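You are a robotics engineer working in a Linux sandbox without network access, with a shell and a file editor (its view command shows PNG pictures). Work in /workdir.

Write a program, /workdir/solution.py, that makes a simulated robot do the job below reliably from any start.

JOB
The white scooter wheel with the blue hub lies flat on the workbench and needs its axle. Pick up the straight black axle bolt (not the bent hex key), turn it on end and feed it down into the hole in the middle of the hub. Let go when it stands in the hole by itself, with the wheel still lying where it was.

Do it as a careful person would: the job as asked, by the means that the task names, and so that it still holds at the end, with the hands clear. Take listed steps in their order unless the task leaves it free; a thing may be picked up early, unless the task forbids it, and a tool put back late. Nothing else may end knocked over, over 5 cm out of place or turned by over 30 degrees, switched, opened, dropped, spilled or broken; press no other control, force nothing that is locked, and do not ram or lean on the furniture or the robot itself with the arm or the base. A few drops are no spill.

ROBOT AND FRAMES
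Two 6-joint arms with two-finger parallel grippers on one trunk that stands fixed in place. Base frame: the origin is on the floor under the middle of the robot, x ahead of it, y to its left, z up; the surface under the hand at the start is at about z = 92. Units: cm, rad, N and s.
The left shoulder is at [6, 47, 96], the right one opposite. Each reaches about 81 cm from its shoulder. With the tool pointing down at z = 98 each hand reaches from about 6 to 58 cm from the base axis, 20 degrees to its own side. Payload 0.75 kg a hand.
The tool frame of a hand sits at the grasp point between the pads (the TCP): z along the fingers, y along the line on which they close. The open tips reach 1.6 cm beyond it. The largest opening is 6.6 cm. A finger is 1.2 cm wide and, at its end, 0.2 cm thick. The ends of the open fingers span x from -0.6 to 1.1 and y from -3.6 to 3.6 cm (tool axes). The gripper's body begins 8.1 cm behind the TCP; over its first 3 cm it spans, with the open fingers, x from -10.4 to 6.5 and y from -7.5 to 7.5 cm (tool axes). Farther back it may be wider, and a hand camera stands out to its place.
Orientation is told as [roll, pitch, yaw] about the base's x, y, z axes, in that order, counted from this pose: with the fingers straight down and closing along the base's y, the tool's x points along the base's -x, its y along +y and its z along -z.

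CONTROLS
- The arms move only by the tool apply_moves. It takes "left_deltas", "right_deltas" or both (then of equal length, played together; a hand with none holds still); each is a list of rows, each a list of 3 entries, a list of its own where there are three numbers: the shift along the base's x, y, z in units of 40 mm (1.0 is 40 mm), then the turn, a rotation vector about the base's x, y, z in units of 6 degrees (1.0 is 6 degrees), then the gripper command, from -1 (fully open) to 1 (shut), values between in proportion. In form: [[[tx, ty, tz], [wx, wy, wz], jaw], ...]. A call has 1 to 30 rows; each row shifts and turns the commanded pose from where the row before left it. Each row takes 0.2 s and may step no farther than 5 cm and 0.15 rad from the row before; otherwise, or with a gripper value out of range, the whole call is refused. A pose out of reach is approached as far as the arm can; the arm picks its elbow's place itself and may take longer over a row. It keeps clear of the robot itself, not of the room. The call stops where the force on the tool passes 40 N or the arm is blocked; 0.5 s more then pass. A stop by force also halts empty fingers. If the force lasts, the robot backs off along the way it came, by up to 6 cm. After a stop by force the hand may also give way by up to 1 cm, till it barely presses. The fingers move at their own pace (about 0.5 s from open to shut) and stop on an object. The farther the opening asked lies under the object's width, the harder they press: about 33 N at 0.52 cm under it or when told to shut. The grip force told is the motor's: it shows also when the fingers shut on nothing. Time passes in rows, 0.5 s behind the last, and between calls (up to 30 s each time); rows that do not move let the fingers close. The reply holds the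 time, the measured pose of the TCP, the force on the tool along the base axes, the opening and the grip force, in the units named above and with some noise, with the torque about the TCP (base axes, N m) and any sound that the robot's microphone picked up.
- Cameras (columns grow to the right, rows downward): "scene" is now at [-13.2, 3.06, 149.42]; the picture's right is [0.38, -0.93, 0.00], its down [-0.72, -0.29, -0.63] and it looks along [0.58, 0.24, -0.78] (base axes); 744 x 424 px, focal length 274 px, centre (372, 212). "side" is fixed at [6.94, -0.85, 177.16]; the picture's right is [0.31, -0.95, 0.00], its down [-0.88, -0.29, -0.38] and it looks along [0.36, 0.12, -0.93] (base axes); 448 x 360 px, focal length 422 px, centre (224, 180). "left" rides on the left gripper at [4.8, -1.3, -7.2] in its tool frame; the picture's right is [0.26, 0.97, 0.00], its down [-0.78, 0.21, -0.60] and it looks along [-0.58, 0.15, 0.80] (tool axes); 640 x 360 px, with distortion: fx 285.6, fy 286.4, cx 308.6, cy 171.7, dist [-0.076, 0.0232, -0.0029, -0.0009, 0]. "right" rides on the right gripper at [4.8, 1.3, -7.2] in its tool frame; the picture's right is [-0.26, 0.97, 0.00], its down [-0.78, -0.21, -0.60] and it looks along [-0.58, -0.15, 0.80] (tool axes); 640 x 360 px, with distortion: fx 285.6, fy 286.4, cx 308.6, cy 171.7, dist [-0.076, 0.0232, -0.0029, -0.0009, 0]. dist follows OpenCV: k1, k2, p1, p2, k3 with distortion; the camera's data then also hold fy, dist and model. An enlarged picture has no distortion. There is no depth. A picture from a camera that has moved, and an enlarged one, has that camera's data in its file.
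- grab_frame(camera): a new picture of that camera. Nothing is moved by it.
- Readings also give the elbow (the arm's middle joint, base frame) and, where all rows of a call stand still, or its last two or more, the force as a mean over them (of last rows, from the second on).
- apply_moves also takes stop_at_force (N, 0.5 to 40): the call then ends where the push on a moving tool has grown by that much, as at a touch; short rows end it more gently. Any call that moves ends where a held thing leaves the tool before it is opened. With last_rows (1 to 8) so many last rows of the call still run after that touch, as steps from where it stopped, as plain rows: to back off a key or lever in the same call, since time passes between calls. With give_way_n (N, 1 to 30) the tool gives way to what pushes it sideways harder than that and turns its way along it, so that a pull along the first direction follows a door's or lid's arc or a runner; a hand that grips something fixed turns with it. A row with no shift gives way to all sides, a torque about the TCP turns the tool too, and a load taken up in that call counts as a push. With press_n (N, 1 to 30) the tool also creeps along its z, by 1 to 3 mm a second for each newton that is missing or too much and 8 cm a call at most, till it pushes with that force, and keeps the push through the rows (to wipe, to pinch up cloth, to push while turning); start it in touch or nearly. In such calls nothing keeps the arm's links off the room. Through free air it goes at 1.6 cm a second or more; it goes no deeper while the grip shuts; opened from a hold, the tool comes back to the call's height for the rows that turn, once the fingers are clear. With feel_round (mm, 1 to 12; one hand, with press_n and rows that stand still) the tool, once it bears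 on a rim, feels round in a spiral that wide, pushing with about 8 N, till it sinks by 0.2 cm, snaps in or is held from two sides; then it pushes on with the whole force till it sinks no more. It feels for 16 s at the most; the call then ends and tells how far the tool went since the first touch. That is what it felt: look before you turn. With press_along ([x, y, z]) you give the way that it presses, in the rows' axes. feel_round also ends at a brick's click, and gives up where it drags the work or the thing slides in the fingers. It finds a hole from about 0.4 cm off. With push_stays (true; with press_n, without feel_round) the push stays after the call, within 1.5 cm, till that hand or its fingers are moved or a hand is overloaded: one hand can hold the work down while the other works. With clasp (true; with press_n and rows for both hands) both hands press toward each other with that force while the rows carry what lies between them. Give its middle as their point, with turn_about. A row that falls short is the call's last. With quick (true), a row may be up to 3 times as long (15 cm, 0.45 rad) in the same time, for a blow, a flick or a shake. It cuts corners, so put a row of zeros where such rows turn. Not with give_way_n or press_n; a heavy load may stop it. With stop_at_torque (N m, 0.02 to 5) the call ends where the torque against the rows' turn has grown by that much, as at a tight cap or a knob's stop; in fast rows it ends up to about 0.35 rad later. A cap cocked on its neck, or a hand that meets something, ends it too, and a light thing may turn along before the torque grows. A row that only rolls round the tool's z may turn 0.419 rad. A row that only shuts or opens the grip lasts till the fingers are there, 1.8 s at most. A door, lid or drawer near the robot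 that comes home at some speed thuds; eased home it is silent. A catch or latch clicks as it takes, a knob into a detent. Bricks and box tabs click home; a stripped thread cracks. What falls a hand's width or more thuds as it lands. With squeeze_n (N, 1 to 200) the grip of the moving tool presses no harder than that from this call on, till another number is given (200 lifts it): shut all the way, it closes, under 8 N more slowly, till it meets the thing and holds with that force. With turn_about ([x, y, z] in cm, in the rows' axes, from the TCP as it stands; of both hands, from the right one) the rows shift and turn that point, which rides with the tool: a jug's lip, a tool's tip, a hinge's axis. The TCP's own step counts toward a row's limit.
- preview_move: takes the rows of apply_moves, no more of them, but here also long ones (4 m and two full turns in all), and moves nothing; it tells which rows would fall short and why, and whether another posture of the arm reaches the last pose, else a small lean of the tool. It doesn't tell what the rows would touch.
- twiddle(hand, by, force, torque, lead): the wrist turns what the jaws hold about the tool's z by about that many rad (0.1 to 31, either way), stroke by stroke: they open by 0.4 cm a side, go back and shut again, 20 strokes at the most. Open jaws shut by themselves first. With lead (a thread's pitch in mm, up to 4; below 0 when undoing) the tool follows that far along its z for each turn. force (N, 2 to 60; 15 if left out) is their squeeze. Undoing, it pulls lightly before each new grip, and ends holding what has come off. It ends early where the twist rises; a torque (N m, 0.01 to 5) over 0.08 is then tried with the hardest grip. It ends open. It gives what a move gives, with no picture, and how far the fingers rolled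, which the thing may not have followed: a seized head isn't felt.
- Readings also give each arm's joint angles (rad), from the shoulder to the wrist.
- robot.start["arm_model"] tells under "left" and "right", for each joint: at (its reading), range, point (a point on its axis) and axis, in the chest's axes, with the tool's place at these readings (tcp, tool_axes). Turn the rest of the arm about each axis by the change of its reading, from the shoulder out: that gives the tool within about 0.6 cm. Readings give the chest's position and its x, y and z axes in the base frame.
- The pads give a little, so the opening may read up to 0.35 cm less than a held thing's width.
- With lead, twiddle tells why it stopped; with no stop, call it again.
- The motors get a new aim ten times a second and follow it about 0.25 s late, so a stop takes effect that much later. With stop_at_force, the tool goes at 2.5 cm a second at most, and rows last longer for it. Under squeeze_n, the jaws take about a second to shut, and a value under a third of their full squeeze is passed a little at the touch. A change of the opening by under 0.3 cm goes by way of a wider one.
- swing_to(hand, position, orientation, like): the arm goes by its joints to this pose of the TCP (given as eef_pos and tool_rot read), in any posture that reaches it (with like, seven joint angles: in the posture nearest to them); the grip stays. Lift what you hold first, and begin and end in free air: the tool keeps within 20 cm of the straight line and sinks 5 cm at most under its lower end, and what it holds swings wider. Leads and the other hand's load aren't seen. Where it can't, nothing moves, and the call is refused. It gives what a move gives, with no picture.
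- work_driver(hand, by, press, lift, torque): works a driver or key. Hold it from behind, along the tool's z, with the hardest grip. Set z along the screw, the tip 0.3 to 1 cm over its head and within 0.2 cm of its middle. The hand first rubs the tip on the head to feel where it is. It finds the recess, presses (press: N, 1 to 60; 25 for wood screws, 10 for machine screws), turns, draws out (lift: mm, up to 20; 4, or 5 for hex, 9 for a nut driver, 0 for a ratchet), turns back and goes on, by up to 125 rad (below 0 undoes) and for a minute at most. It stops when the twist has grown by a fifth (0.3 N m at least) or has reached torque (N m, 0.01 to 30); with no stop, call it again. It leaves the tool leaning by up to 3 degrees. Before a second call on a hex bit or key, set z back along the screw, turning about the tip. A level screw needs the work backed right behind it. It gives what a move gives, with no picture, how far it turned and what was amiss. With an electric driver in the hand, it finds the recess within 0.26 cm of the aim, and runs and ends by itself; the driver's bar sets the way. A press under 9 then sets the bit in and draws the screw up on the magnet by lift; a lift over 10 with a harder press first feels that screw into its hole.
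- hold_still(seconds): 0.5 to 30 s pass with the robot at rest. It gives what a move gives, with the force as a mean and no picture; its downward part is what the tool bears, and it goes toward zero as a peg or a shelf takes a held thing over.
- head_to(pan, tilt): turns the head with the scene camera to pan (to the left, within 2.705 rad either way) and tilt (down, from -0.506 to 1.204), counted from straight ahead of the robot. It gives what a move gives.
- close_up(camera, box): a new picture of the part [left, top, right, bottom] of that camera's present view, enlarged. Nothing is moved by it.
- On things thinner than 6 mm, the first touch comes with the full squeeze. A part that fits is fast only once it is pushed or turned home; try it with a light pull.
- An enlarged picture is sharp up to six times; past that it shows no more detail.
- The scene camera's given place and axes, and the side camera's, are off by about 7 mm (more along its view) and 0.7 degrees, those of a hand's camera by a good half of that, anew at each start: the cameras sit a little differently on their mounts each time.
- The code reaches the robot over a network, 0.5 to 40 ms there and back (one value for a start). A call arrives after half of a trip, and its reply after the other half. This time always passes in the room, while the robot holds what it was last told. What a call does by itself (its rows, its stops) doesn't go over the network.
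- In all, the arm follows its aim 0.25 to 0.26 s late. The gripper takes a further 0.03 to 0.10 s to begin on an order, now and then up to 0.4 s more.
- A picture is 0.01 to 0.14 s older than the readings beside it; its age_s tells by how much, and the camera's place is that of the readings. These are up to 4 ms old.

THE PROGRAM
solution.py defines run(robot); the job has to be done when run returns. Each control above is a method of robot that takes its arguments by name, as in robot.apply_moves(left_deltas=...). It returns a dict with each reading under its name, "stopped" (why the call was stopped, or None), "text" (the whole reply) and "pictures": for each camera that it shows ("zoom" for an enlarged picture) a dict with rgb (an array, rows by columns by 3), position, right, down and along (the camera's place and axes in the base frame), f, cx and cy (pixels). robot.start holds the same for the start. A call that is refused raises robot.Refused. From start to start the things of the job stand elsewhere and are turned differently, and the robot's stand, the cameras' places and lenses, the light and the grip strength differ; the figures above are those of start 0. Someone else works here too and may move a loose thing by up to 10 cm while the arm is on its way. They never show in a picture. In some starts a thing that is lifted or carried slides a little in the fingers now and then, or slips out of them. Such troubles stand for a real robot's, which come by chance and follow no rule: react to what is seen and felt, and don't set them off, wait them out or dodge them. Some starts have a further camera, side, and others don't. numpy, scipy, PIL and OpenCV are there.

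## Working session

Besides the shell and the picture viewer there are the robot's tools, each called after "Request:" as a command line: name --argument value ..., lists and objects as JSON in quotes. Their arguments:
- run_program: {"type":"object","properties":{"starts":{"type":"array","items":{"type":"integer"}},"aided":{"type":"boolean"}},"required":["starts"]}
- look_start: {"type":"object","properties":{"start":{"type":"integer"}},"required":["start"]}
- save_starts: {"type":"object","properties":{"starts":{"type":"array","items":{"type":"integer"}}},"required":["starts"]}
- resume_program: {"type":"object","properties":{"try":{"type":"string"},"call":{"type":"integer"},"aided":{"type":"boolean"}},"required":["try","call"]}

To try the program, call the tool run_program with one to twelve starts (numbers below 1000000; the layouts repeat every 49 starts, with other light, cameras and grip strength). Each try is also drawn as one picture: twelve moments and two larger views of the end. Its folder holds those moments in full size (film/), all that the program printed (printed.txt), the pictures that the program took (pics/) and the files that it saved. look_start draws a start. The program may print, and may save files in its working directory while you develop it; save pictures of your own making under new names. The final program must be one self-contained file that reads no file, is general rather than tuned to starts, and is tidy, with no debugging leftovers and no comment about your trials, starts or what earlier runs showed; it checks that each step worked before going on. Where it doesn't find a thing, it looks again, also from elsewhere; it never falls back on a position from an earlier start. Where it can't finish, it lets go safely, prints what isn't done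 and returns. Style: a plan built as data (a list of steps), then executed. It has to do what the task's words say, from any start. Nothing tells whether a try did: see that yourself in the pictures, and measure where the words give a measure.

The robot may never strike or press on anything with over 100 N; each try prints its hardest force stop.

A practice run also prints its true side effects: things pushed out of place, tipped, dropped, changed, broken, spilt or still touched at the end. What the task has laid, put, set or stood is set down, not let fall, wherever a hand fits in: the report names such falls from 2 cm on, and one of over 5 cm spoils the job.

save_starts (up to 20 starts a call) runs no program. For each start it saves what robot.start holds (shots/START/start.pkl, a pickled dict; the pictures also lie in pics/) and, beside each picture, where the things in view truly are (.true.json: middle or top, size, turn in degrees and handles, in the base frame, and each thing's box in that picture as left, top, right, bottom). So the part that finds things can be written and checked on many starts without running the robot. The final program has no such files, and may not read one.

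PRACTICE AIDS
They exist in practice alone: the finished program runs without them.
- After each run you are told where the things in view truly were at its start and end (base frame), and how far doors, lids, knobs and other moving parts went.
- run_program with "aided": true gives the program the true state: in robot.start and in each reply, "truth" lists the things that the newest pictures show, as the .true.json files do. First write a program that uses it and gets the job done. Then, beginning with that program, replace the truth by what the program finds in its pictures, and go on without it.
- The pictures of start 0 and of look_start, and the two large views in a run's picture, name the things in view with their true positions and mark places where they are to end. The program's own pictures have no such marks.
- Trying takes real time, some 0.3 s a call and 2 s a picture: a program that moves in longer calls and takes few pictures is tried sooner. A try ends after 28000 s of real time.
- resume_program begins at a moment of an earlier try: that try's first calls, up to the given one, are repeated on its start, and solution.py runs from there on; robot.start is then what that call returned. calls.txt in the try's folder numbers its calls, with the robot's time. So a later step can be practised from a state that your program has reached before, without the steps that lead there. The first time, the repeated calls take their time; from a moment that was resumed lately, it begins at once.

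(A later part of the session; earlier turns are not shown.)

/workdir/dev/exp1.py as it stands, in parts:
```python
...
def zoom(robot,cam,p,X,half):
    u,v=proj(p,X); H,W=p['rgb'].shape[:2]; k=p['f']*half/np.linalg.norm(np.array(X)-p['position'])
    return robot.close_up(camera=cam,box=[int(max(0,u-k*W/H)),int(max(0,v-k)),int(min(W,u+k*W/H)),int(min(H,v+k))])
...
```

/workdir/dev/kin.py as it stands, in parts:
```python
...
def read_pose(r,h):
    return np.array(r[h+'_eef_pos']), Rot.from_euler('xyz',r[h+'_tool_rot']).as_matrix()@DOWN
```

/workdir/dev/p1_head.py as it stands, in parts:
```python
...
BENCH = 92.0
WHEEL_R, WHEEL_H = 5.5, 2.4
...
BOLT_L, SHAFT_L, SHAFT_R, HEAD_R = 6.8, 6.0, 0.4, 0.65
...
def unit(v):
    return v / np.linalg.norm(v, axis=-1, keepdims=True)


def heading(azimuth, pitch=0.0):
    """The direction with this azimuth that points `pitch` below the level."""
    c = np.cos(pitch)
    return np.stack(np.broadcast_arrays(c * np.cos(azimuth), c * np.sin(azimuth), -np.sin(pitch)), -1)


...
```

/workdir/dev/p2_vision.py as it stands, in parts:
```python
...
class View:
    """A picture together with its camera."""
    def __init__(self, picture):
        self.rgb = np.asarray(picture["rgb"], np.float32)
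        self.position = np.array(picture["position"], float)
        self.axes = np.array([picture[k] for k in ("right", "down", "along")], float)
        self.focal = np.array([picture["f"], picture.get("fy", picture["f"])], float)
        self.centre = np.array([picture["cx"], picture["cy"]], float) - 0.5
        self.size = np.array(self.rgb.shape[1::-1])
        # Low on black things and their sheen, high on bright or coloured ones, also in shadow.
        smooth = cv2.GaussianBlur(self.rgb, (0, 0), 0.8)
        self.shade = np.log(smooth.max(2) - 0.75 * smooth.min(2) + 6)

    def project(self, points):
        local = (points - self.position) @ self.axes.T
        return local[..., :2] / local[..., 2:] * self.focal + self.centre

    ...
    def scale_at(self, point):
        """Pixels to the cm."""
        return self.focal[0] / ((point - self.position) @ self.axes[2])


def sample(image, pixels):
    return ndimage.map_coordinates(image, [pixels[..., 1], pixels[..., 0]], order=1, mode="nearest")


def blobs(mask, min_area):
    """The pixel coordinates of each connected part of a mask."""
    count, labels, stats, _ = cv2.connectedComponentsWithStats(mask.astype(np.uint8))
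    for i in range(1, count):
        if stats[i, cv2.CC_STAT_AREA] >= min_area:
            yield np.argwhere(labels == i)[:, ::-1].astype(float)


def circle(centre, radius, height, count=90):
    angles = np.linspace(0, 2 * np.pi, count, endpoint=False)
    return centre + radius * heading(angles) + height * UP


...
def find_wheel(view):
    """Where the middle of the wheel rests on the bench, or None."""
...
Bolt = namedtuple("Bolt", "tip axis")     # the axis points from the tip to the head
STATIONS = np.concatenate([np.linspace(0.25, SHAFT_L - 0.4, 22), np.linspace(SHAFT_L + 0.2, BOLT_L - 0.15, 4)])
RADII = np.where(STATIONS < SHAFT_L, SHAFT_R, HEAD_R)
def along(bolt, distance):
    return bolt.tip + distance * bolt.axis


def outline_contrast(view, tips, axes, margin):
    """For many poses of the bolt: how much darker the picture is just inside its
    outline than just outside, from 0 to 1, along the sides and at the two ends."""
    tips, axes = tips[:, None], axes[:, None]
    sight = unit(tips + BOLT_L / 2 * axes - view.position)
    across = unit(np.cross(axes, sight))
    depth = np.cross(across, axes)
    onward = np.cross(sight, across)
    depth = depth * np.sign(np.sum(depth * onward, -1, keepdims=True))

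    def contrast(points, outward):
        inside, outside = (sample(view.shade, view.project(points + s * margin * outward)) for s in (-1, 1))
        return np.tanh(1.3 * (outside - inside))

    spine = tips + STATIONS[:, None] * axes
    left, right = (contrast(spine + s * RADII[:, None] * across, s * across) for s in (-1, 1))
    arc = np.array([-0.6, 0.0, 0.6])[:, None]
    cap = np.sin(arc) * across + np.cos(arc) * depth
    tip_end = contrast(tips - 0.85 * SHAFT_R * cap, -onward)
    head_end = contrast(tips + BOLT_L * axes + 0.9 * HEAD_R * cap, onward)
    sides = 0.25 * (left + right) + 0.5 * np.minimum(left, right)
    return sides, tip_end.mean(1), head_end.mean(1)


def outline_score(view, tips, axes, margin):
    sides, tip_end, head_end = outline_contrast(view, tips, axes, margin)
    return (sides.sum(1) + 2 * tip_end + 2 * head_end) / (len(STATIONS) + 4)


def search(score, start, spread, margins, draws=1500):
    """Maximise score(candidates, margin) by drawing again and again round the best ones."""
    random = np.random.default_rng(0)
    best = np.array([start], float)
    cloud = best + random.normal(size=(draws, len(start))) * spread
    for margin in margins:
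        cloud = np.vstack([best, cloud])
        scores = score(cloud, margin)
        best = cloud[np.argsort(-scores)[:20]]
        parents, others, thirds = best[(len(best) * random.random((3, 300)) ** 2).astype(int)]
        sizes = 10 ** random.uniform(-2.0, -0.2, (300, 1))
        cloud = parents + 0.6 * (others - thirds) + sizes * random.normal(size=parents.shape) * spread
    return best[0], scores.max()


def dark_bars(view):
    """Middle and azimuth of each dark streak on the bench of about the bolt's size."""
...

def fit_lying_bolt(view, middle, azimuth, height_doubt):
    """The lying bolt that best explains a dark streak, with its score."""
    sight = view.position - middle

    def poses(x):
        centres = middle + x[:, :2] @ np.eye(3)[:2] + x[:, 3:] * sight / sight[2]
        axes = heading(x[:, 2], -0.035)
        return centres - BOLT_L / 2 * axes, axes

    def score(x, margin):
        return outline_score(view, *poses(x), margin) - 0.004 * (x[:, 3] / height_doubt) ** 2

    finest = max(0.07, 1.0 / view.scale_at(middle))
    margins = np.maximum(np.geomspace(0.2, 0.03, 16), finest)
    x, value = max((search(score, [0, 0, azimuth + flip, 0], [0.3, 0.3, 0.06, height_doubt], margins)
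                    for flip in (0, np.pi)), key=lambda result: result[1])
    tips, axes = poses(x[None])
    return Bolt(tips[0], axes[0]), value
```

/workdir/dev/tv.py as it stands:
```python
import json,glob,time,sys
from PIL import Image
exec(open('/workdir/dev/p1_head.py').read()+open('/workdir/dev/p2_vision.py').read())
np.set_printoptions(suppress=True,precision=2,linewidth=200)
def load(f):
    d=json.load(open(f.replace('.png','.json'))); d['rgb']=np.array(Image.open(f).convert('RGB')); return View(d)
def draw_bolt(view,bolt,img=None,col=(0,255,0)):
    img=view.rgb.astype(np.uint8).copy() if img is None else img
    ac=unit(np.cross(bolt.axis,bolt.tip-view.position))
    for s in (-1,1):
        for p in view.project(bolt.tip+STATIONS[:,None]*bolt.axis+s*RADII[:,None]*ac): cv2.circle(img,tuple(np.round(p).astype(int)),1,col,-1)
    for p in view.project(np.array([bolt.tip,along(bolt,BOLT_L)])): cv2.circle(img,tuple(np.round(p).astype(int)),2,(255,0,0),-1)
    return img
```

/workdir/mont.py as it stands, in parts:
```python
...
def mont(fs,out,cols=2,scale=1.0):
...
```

View /workdir/pics/m.png

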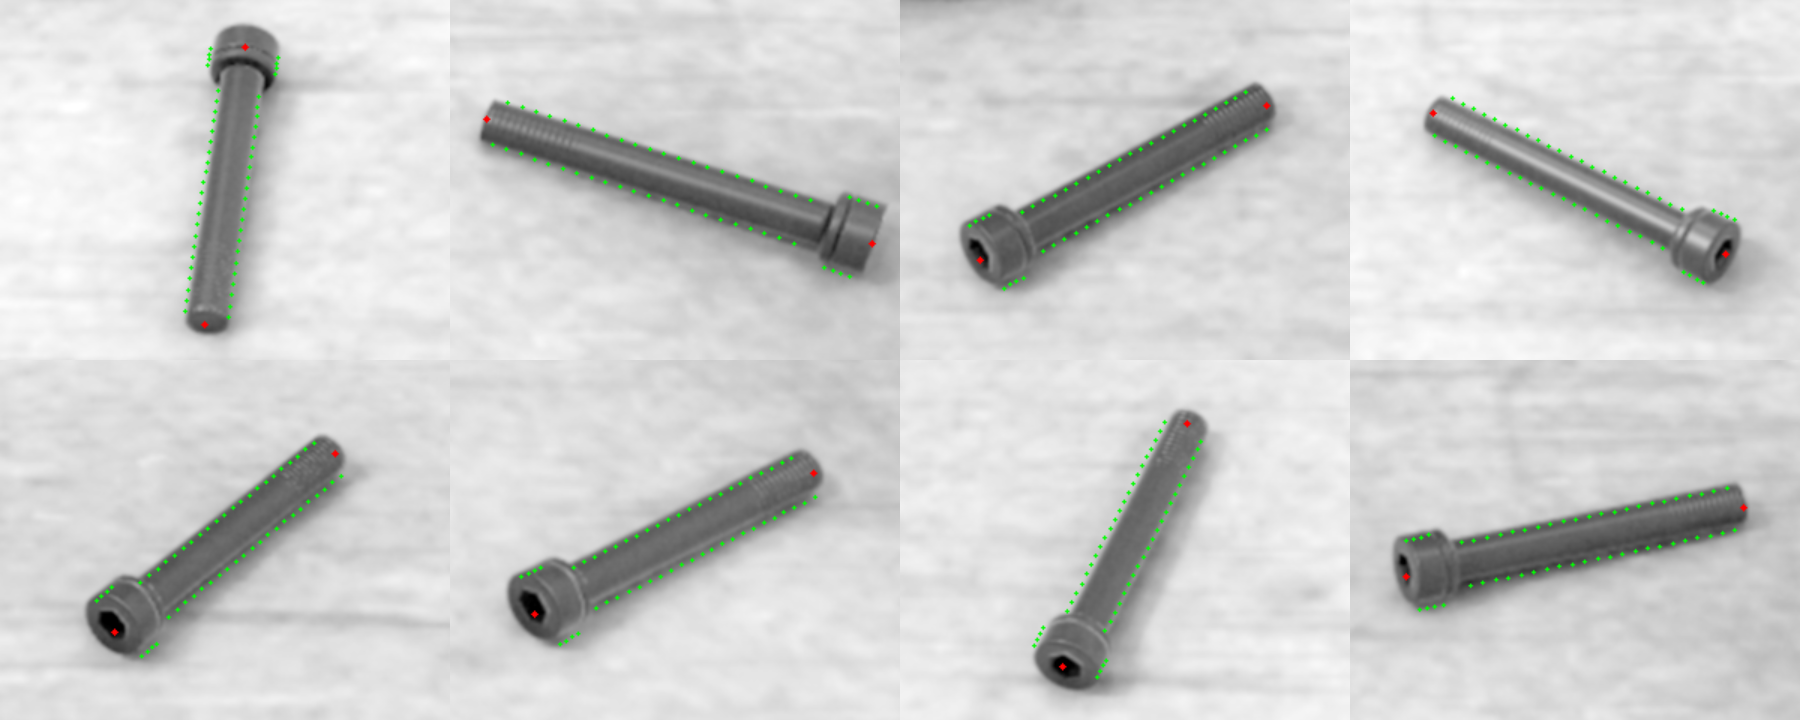

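```bash
cd /workdir; cat > dev/t3.py <<'E'
exec(open('/workdir/dev/tv.py').read())
import pickle
sys.path.insert(0,'/workdir'); sys.path.insert(0,'/workdir/dev'); from mont import mont; import kin
res={'left':[],'right':[]}; ims=[]
for s in range(30):
    d=pickle.load(open(f'/workdir/shots/{s}/start.pkl','rb'))
    for h in res:
        P=d['pictures'][h]; v=View(P); p,R=kin.read_pose(d,h)
        m=(v.shade<3.2).astype(np.uint8); m=cv2.morphologyEx(m,cv2.MORPH_OPEN,np.ones((3,3)))
        out=[]
        for side,(u0,v0) in zip((-1,1),{'left':[(207,91),(401,139)],'right':[(220,136),(404,90)]}[h]):
            w=m[v0-40:v0+45,u0-40:u0+40]; ys,xs=np.nonzero(w)
            if not len(xs): out=None;break
            k=np.argmax(-ys-side*xs*0.5); uv=np.array([xs[k]+u0-40,ys[k]+v0-40],float)
            K=np.array([[P['f'],0,P['cx']-.5],[0,P['fy'],P['cy']-.5],[0,0,1]])
            n=cv2.undistortPoints(uv[None,None],K,P['dist'])[0,0]
            ray=R.T@(n@v.axes[:2]+v.axes[2]); c=R.T@(v.position-p); out.append(ray)
        if out is None: continue
        # two corners at the same x and z, 6.61 apart
        a,b=[r/r[2] for r in out]; t=6.61/(b[1]-a[1]); A,B=c+t*a,c+t*b
        res[h].append([*(A+B)/2,A[0]-B[0]])
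        if s<6: ims.append(cv2.resize(P['rgb'][50:210,160:460],None,fx=1.5,fy=1.5))
for h in res:
    r=np.array(res[h]); r=r[np.abs(r[:,3]-np.median(r[:,3]))<0.15]; print(h,len(r),np.median(r,0),r.std(0),r.min(0),r.max(0))
mont(ims,'/workdir/pics/m.png',4)
E
python3 dev/t3.py
```

```text
left 11 [ 0.89 -0.19  0.91  0.07] [0.35 0.26 0.86 0.07] [ 0.36 -0.45 -0.78 -0.04] [1.4  0.35 1.8  0.23]
right 14 [0.98 0.37 0.98 0.03] [0.19 0.28 0.59 0.05] [ 0.72 -0.21 -0.09 -0.08] [1.47 0.78 2.16 0.1 ]
```

View /workdir/pics/m.png

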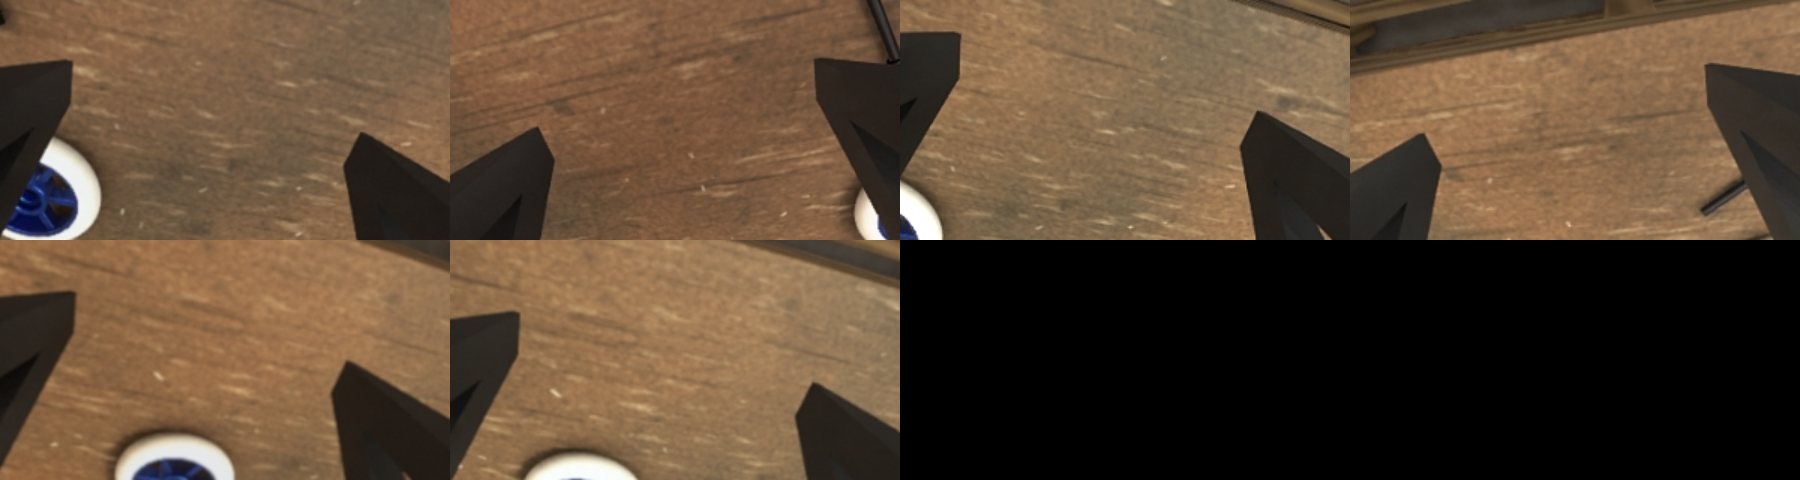

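```bash
cd /workdir; cat > dev/t4.py <<'E'
exec(open('/workdir/dev/tv.py').read())
import pickle
sys.path.insert(0,'/workdir'); sys.path.insert(0,'/workdir/dev'); from mont import mont; import kin
V=[]
for s in range(30):
    d=pickle.load(open(f'/workdir/shots/{s}/start.pkl','rb'))
    for h in ('left','right'):
        P=dict(d['pictures'][h]); K=np.array([[P['f'],0,P['cx']-.5],[0,P['fy'],P['cy']-.5],[0,0,1]])
        P['rgb']=cv2.undistort(P['rgb'],K,P['dist']); v=View(P); p,R=kin.read_pose(d,h)
        v.position=R.T@(v.position-p); v.axes=v.axes@R; V.append(v)
def model(g):
    xa,xb,xc,xd,yd,ya=g
    t=np.linspace(0.12,0.88,6)[:,None]; pts=[];out=[]
    for s in (-1,1):
        m=np.array([1,s,1])
        for a,b,n in (((xa,3.3,1.6),(xb,3.3,1.6),(0,-.7,.7)),((xb,3.3,1.6),(xc,3.3,-0.6),(-.7,-.7,0)),((xa,ya,1.6),(xd,yd,0.2),(.7,.5,.5))):
            pts.append(((1-t)*a+t*b)*m); out.append(np.tile(n*m,(6,1)))
    return np.vstack(pts),np.vstack(out)
def sc(v,pts,out,off,margin):
    i,o=(sample(v.shade,v.project(pts+off[:,None]+s*margin*out)) for s in (-1,1))
    return np.tanh(1.3*(o-i)).mean(1)
g=np.array([0.8,-0.2,-1.1,1.3,3.9,3.5])
for it in range(5):
    pts,out=model(g); offs=[];vals=[]
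    for v in V:
        x,val=search(lambda x,m:sc(v,pts,out,x,m),[0,0,0],[.4,.4,.6],np.geomspace(.25,.06,12),1000); offs.append(x);vals.append(val)
    offs=np.array(offs);vals=np.array(vals); ok=vals>np.median(vals)-0.15
    print(g,'mean',offs[ok].mean(0),'sd',offs[ok].std(0),'score',np.sort(vals)[[0,5,15,30,59]],ok.sum())
    mx=offs[ok,0].mean(); g[:4]+=mx; offs[:,0]-=mx
    def gs(G,m): return np.array([np.mean([sc(v,*model(x),o[None],m)[0] for v,o in list(zip([v for v,k in zip(V,ok) if k],offs[ok]))[::2]]) for x in G])
    for step in (.1,.05,.02):
        for j in range(6):
            G=np.tile(g,(5,1)); G[:,j]+=step*np.arange(-2,3); g=G[gs(G,.06).argmax()]
print(g, 'along-view sd', np.std([o@v.axes[2] for o,v,k in zip(offs,V,ok) if k]))
ims=[]
for v,o in list(zip(V,offs))[:8]:
    im=cv2.resize(v.rgb.astype(np.uint8),None,fx=1.5,fy=1.5)
    for p in v.project(model(g)[0]+o): cv2.circle(im,tuple(np.round(p*1.5).astype(int)),1,(0,255,0),-1)
    ims.append(im[60:340,200:720])
mont(ims,'/workdir/pics/m.png',4,0.9)
E
python3 dev/t4.py
```

```text
[ 0.8 -0.2 -1.1  1.3  3.9  3.5] mean [-0.08  0.    0.  ] sd [0.3  0.29 0.45] score [0.44 0.5  0.54 0.56 0.63] 60
[ 0.72 -0.02 -0.84  1.12  3.93  3.7 ] mean [-0.    0.    0.03] sd [0.3  0.29 0.45] score [0.63 0.68 0.71 0.74 0.82] 60
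[ 0.72 -0.16 -0.59  1.12  3.91  3.65] mean [-0.01  0.01  0.06] sd [0.3  0.29 0.45] score [0.67 0.73 0.77 0.8  0.88] 60
[ 0.71 -0.17 -0.58  1.11  3.89  3.65] mean [-0.    0.01  0.06] sd [0.3  0.29 0.45] score [0.67 0.73 0.77 0.8  0.88] 60
[ 0.71 -0.17 -0.58  1.11  3.89  3.65] mean [-0.    0.01  0.06] sd [0.3  0.29 0.45] score [0.67 0.73 0.77 0.8  0.88] 60
[ 0.71 -0.17 -0.58  1.11  3.89  3.65] along-view sd 0.4775091127965482
```

View /workdir/pics/m.png

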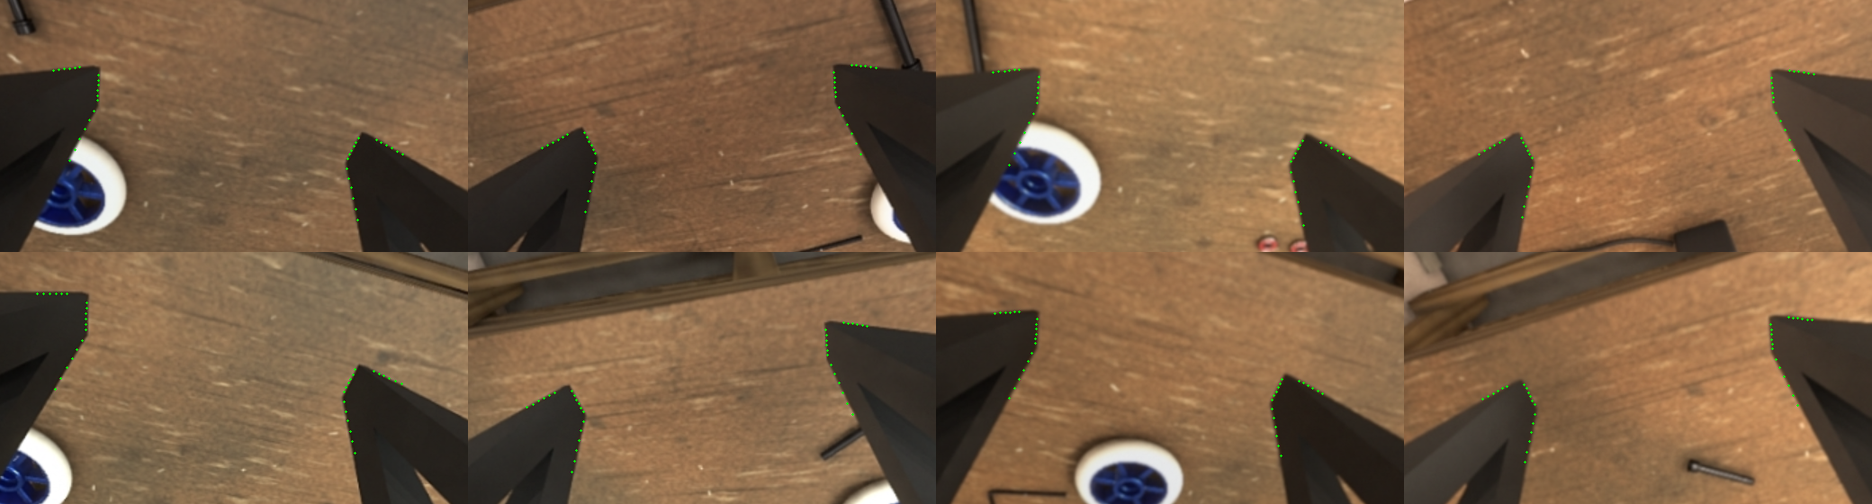

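```bash
cd /workdir; python3 - <<'E'
s=open('dev/p2_vision.py').read()
s=s.replace('''        self.size = np.array(self.rgb.shape[1::-1])
''','''        self.size = np.array(self.rgb.shape[1::-1])
        if "dist" in picture:
            lens = np.diag([*self.focal, 1.0])
            lens[:2, 2] = self.centre
            self.rgb = cv2.undistort(self.rgb, lens, np.array(picture["dist"], float))
''')
s=s.replace('''def blobs(mask''','''def edge_contrast(view, points, outward, margin):
    """How much blacker the picture is inside these outline points than outside, -1 to 1."""
    inside, outside = (sample(view.shade, view.project(points + s * margin * outward)) for s in (-1, 1))
    return np.tanh(1.3 * (outside - inside))


def blobs(mask''')
a=s.index('def outline_contrast');b=s.index('def search(')
s=s[:a]+'''def outline_score(view, tips, axes, margin, hidden=0.0):
    """How well the picture shows the bolt's outline in each of many poses, up to 1.
    The first `hidden` cm from the tip are left out."""
    tips, axes = tips[:, None], axes[:, None]
    sight = unit(tips + BOLT_L / 2 * axes - view.position)
    across = unit(np.cross(axes, sight))
    onward = np.cross(sight, across)
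    depth = np.cross(across, axes)
    depth *= np.sign(np.sum(depth * onward, -1, keepdims=True))

    shown = STATIONS > hidden
    spine = tips + STATIONS[shown, None] * axes
    left, right = (edge_contrast(view, spine + s * RADII[shown, None] * across, s * across, margin) for s in (-1, 1))
    total = (0.25 * (left + right) + 0.5 * np.minimum(left, right)).sum(1)
    arc = np.array([[-0.6], [0.0], [0.6]])
    cap = np.sin(arc) * across + np.cos(arc) * depth
    total += 2 * edge_contrast(view, tips + BOLT_L * axes + 0.9 * HEAD_R * cap, onward, margin).mean(1)
    if hidden:
        return total / (shown.sum() + 2)
    total += 2 * edge_contrast(view, tips - 0.85 * SHAFT_R * cap, -onward, margin).mean(1)
    return total / (shown.sum() + 4)


'''+s[b:]
a=s.index('def fit_lying_bolt')
s=s[:a]+'''def fit_lying_bolt(view, middle, azimuth, doubt=0.3, height_doubt=0.01):
    """The lying bolt near this place, either way round, that best explains the picture; and its score."""
    sight = view.position - middle

    def poses(x):
        centres = middle + x[:, :2] @ np.eye(3)[:2] + x[:, 3:] * sight / sight[2]
        axes = heading(x[:, 2], -0.035)
        return centres - BOLT_L / 2 * axes, axes

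    def score(x, margin):
        return outline_score(view, *poses(x), margin) - 0.002 * (x[:, 3] / height_doubt) ** 2

    margins = np.maximum(np.geomspace(0.25, 0.05, 16), max(0.11, 1.0 / view.scale_at(middle)))
    spread = [doubt, doubt, 0.1, height_doubt]
    x, value = max((search(score, [0, 0, azimuth + flip, 0], spread, margins, int(4000 * doubt))
                    for flip in (0, np.pi)), key=lambda result: result[1])
    tips, axes = poses(x[None])
    return Bolt(tips[0], axes[0]), value


def fit_upright_bolt(views, guess, doubt, lean_doubt):
    """The bolt near this guess that best explains two registered views; and its score in each."""
    hidden = max(0.0, BENCH + WHEEL_H + 0.3 - guess.tip[2])
    pivot = hidden + 2.0

    def poses(x):
        axes = unit(guess.axis + x[:, 3:] @ np.eye(3)[:2])
        return along(guess, pivot) + x[:, :3] - pivot * axes, axes

    def scores(x, margin):
        return np.array([outline_score(view, *poses(x), margin, hidden) for view in views])

    spread = np.array([doubt] * 3 + [lean_doubt] * 2)
    margins = np.maximum(np.geomspace(0.3, 0.03, 30), 0.08)
    x, _ = search(lambda x, margin: scores(x, margin).mean(0) - 0.001 * np.sum((x / spread) ** 2, 1),
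                  np.zeros(5), spread, margins, 8000)
    tips, axes = poses(x[None])
    return Bolt(tips[0], axes[0]), scores(x[None], 0.11)[:, 0]


# Edges of an open finger as its hand's camera sees them: from, to, outward (tool axes, +y finger).
FINGER_EDGES = np.array([[(0.71, 3.3, 1.6), (-0.17, 3.3, 1.6), (0.0, -0.7, 0.7)],
                         [(-0.17, 3.3, 1.6), (-0.58, 3.3, -0.6), (-0.7, -0.7, 0.0)],
                         [(0.71, 3.65, 1.6), (1.11, 3.89, 0.2), (0.7, 0.5, 0.5)]])


def centre_on_fingers(view, pose):
    """Correct a hand camera's place so that the open fingers show where they are."""
    edges = np.concatenate([FINGER_EDGES, FINGER_EDGES * [1, -1, 1]]) @ pose.axes.T
    share = np.linspace(0.12, 0.88, 6)[:, None, None]
    points = pose.place + ((1 - share) * edges[:, 0] + share * edges[:, 1]).reshape(-1, 3)
    outward = np.tile(edges[:, 2], (len(share), 1))
    offset, value = search(lambda x, margin: edge_contrast(view, points + x[:, None], outward, margin).mean(1),
                           np.zeros(3), 0.5, np.geomspace(0.25, 0.06, 14), 3000)
    if value > 0.4:
        view.position = view.position - offset


class BenchMap:
    """How far each place on the bench is from its edges and from things lying on it."""
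    CORNER, CELL, CELLS = np.array([15.0, -55.0]), 0.5, (130, 220)

    def __init__(self, view, wheel, bolt):
        places = np.stack([*(np.indices(self.CELLS) * self.CELL + self.CORNER[:, None, None]),
                           np.full(self.CELLS, BENCH)], -1)
        pixels = view.project(places)
        in_view = np.all((pixels > 0) & (pixels < view.size - 1), -1)
        colour = np.log(np.stack([sample(view.rgb[..., c], pixels) for c in range(3)], -1) + 10)
        colour = cv2.GaussianBlur(colour, (0, 0), 0.8)
        from_wheel = np.linalg.norm(places - wheel, axis=-1)
        off = colour - np.median(colour[in_view & (from_wheel < 25)], 0)
        light = off.mean(-1)
        bare = in_view & (np.abs(off - light[..., None]).max(-1) < 0.17)
        bare &= np.abs(light - ndimage.median_filter(light, 31)) < 0.25
        if bolt is not None:
            station = np.clip((places - bolt.tip) @ bolt.axis, 0, BOLT_L)
            bare |= np.linalg.norm((places - along(bolt, station[..., None]))[..., :2], axis=-1) < 2.0
        bare = ~ndimage.binary_opening(~bare, np.ones((2, 2))) & (from_wheel > WHEEL_R)
        self.distance = ndimage.distance_transform_edt(np.pad(bare, 1))[1:-1, 1:-1] * self.CELL

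    def room(self, points):
        """The least free distance round these points."""
        cells = (np.atleast_2d(points)[:, :2] - self.CORNER) / self.CELL
        return sample(self.distance, cells[:, ::-1]).min()


'''
open('dev/p2_vision.py','w').write(s)
E
cat > dev/t5.py <<'E'
exec(open('/workdir/dev/tv.py').read())
sys.path.insert(0,'/workdir'); from mont import mont
ims=[]
for d in sorted(glob.glob('/workdir/runs/007_*')):
    z=sorted(glob.glob(d+'/pics/*zoom.png'))
    v=load(z[0]); w=find_wheel(v); t=time.time()
    r=sorted([fit_lying_bolt(v,m,a) for m,a in dark_bars(v)],key=lambda r:-r[1]); b=r[0][0]
    v2=load(z[1]); r2=sorted([fit_lying_bolt(v2,m,a) for m,a in dark_bars(v2)],key=lambda r:-r[1])
    print([round(x[1],2) for x in r],[round(x[1],2) for x in r2],'flipped',outline_score(v2,along(r2[0][0],6.8)[None]-[0,0,.2],-r2[0][0].axis[None]+[0,0,.07],.11),time.time()-t); t=time.time()
    M=BenchMap(v,w,b); print(time.time()-t)
    places = np.stack([*(np.indices(M.CELLS) * M.CELL + M.CORNER[:, None, None]),np.full(M.CELLS, BENCH)], -1)
    im=np.stack([sample(v.rgb[...,c],v.project(places)) for c in range(3)],-1).astype(np.uint8)
    im[M.distance==0,2]=255; im[M.distance>4,1]=200
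    ims.append(cv2.resize(im[::-1,::-1],None,fx=2,fy=2))
mont(ims,'/workdir/pics/m.png',4)
E
python3 dev/t5.py
```

```text
[np.float64(0.66), np.float64(0.46), np.float64(0.45), np.float64(0.37), np.float64(0.2), np.float64(0.14)] [np.float64(0.68), np.float64(0.25)] flipped [0.39] 2.4936327934265137
0.3638741970062256
[np.float64(0.67), np.float64(0.38), np.float64(0.35), np.float64(0.26)] [np.float64(0.8)] flipped [0.53] 1.7207856178283691
0.329556941986084
[np.float64(0.6), np.float64(0.33), np.float64(0.26), np.float64(0.18)] [np.float64(0.63)] flipped [0.33] 1.658658504486084
0.31321072578430176
[np.float64(0.52), np.float64(0.4), np.float64(0.31), np.float64(0.26), np.float64(0.24)] [np.float64(0.79), np.float64(0.24)] flipped [0.47] 2.0390405654907227
0.3099637031555176
[np.float64(0.57), np.float64(0.38), np.float64(0.29), np.float64(0.24), np.float64(0.2), np.float64(0.17)] [np.float64(0.56), np.float64(0.54), np.float64(0.21)] flipped [0.33] 2.4961752891540527
0.3102724552154541
[np.float64(0.59), np.float64(0.57), np.float64(0.43), np.float64(0.41), np.float64(0.3), np.float64(0.22)] [np.float64(0.63)] flipped [0.38] 2.119337558746338
0.32692885398864746
[np.float64(0.54), np.float64(0.32), np.float64(0.2)] [np.float64(0.52)] flipped [0.33] 1.2904770374298096
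0.3079245090484619
[np.float64(0.65), np.float64(0.28)] [np.float64(0.72), np.float64(0.24)] flipped [0.38] 1.283797264099121
0.32444262504577637
```

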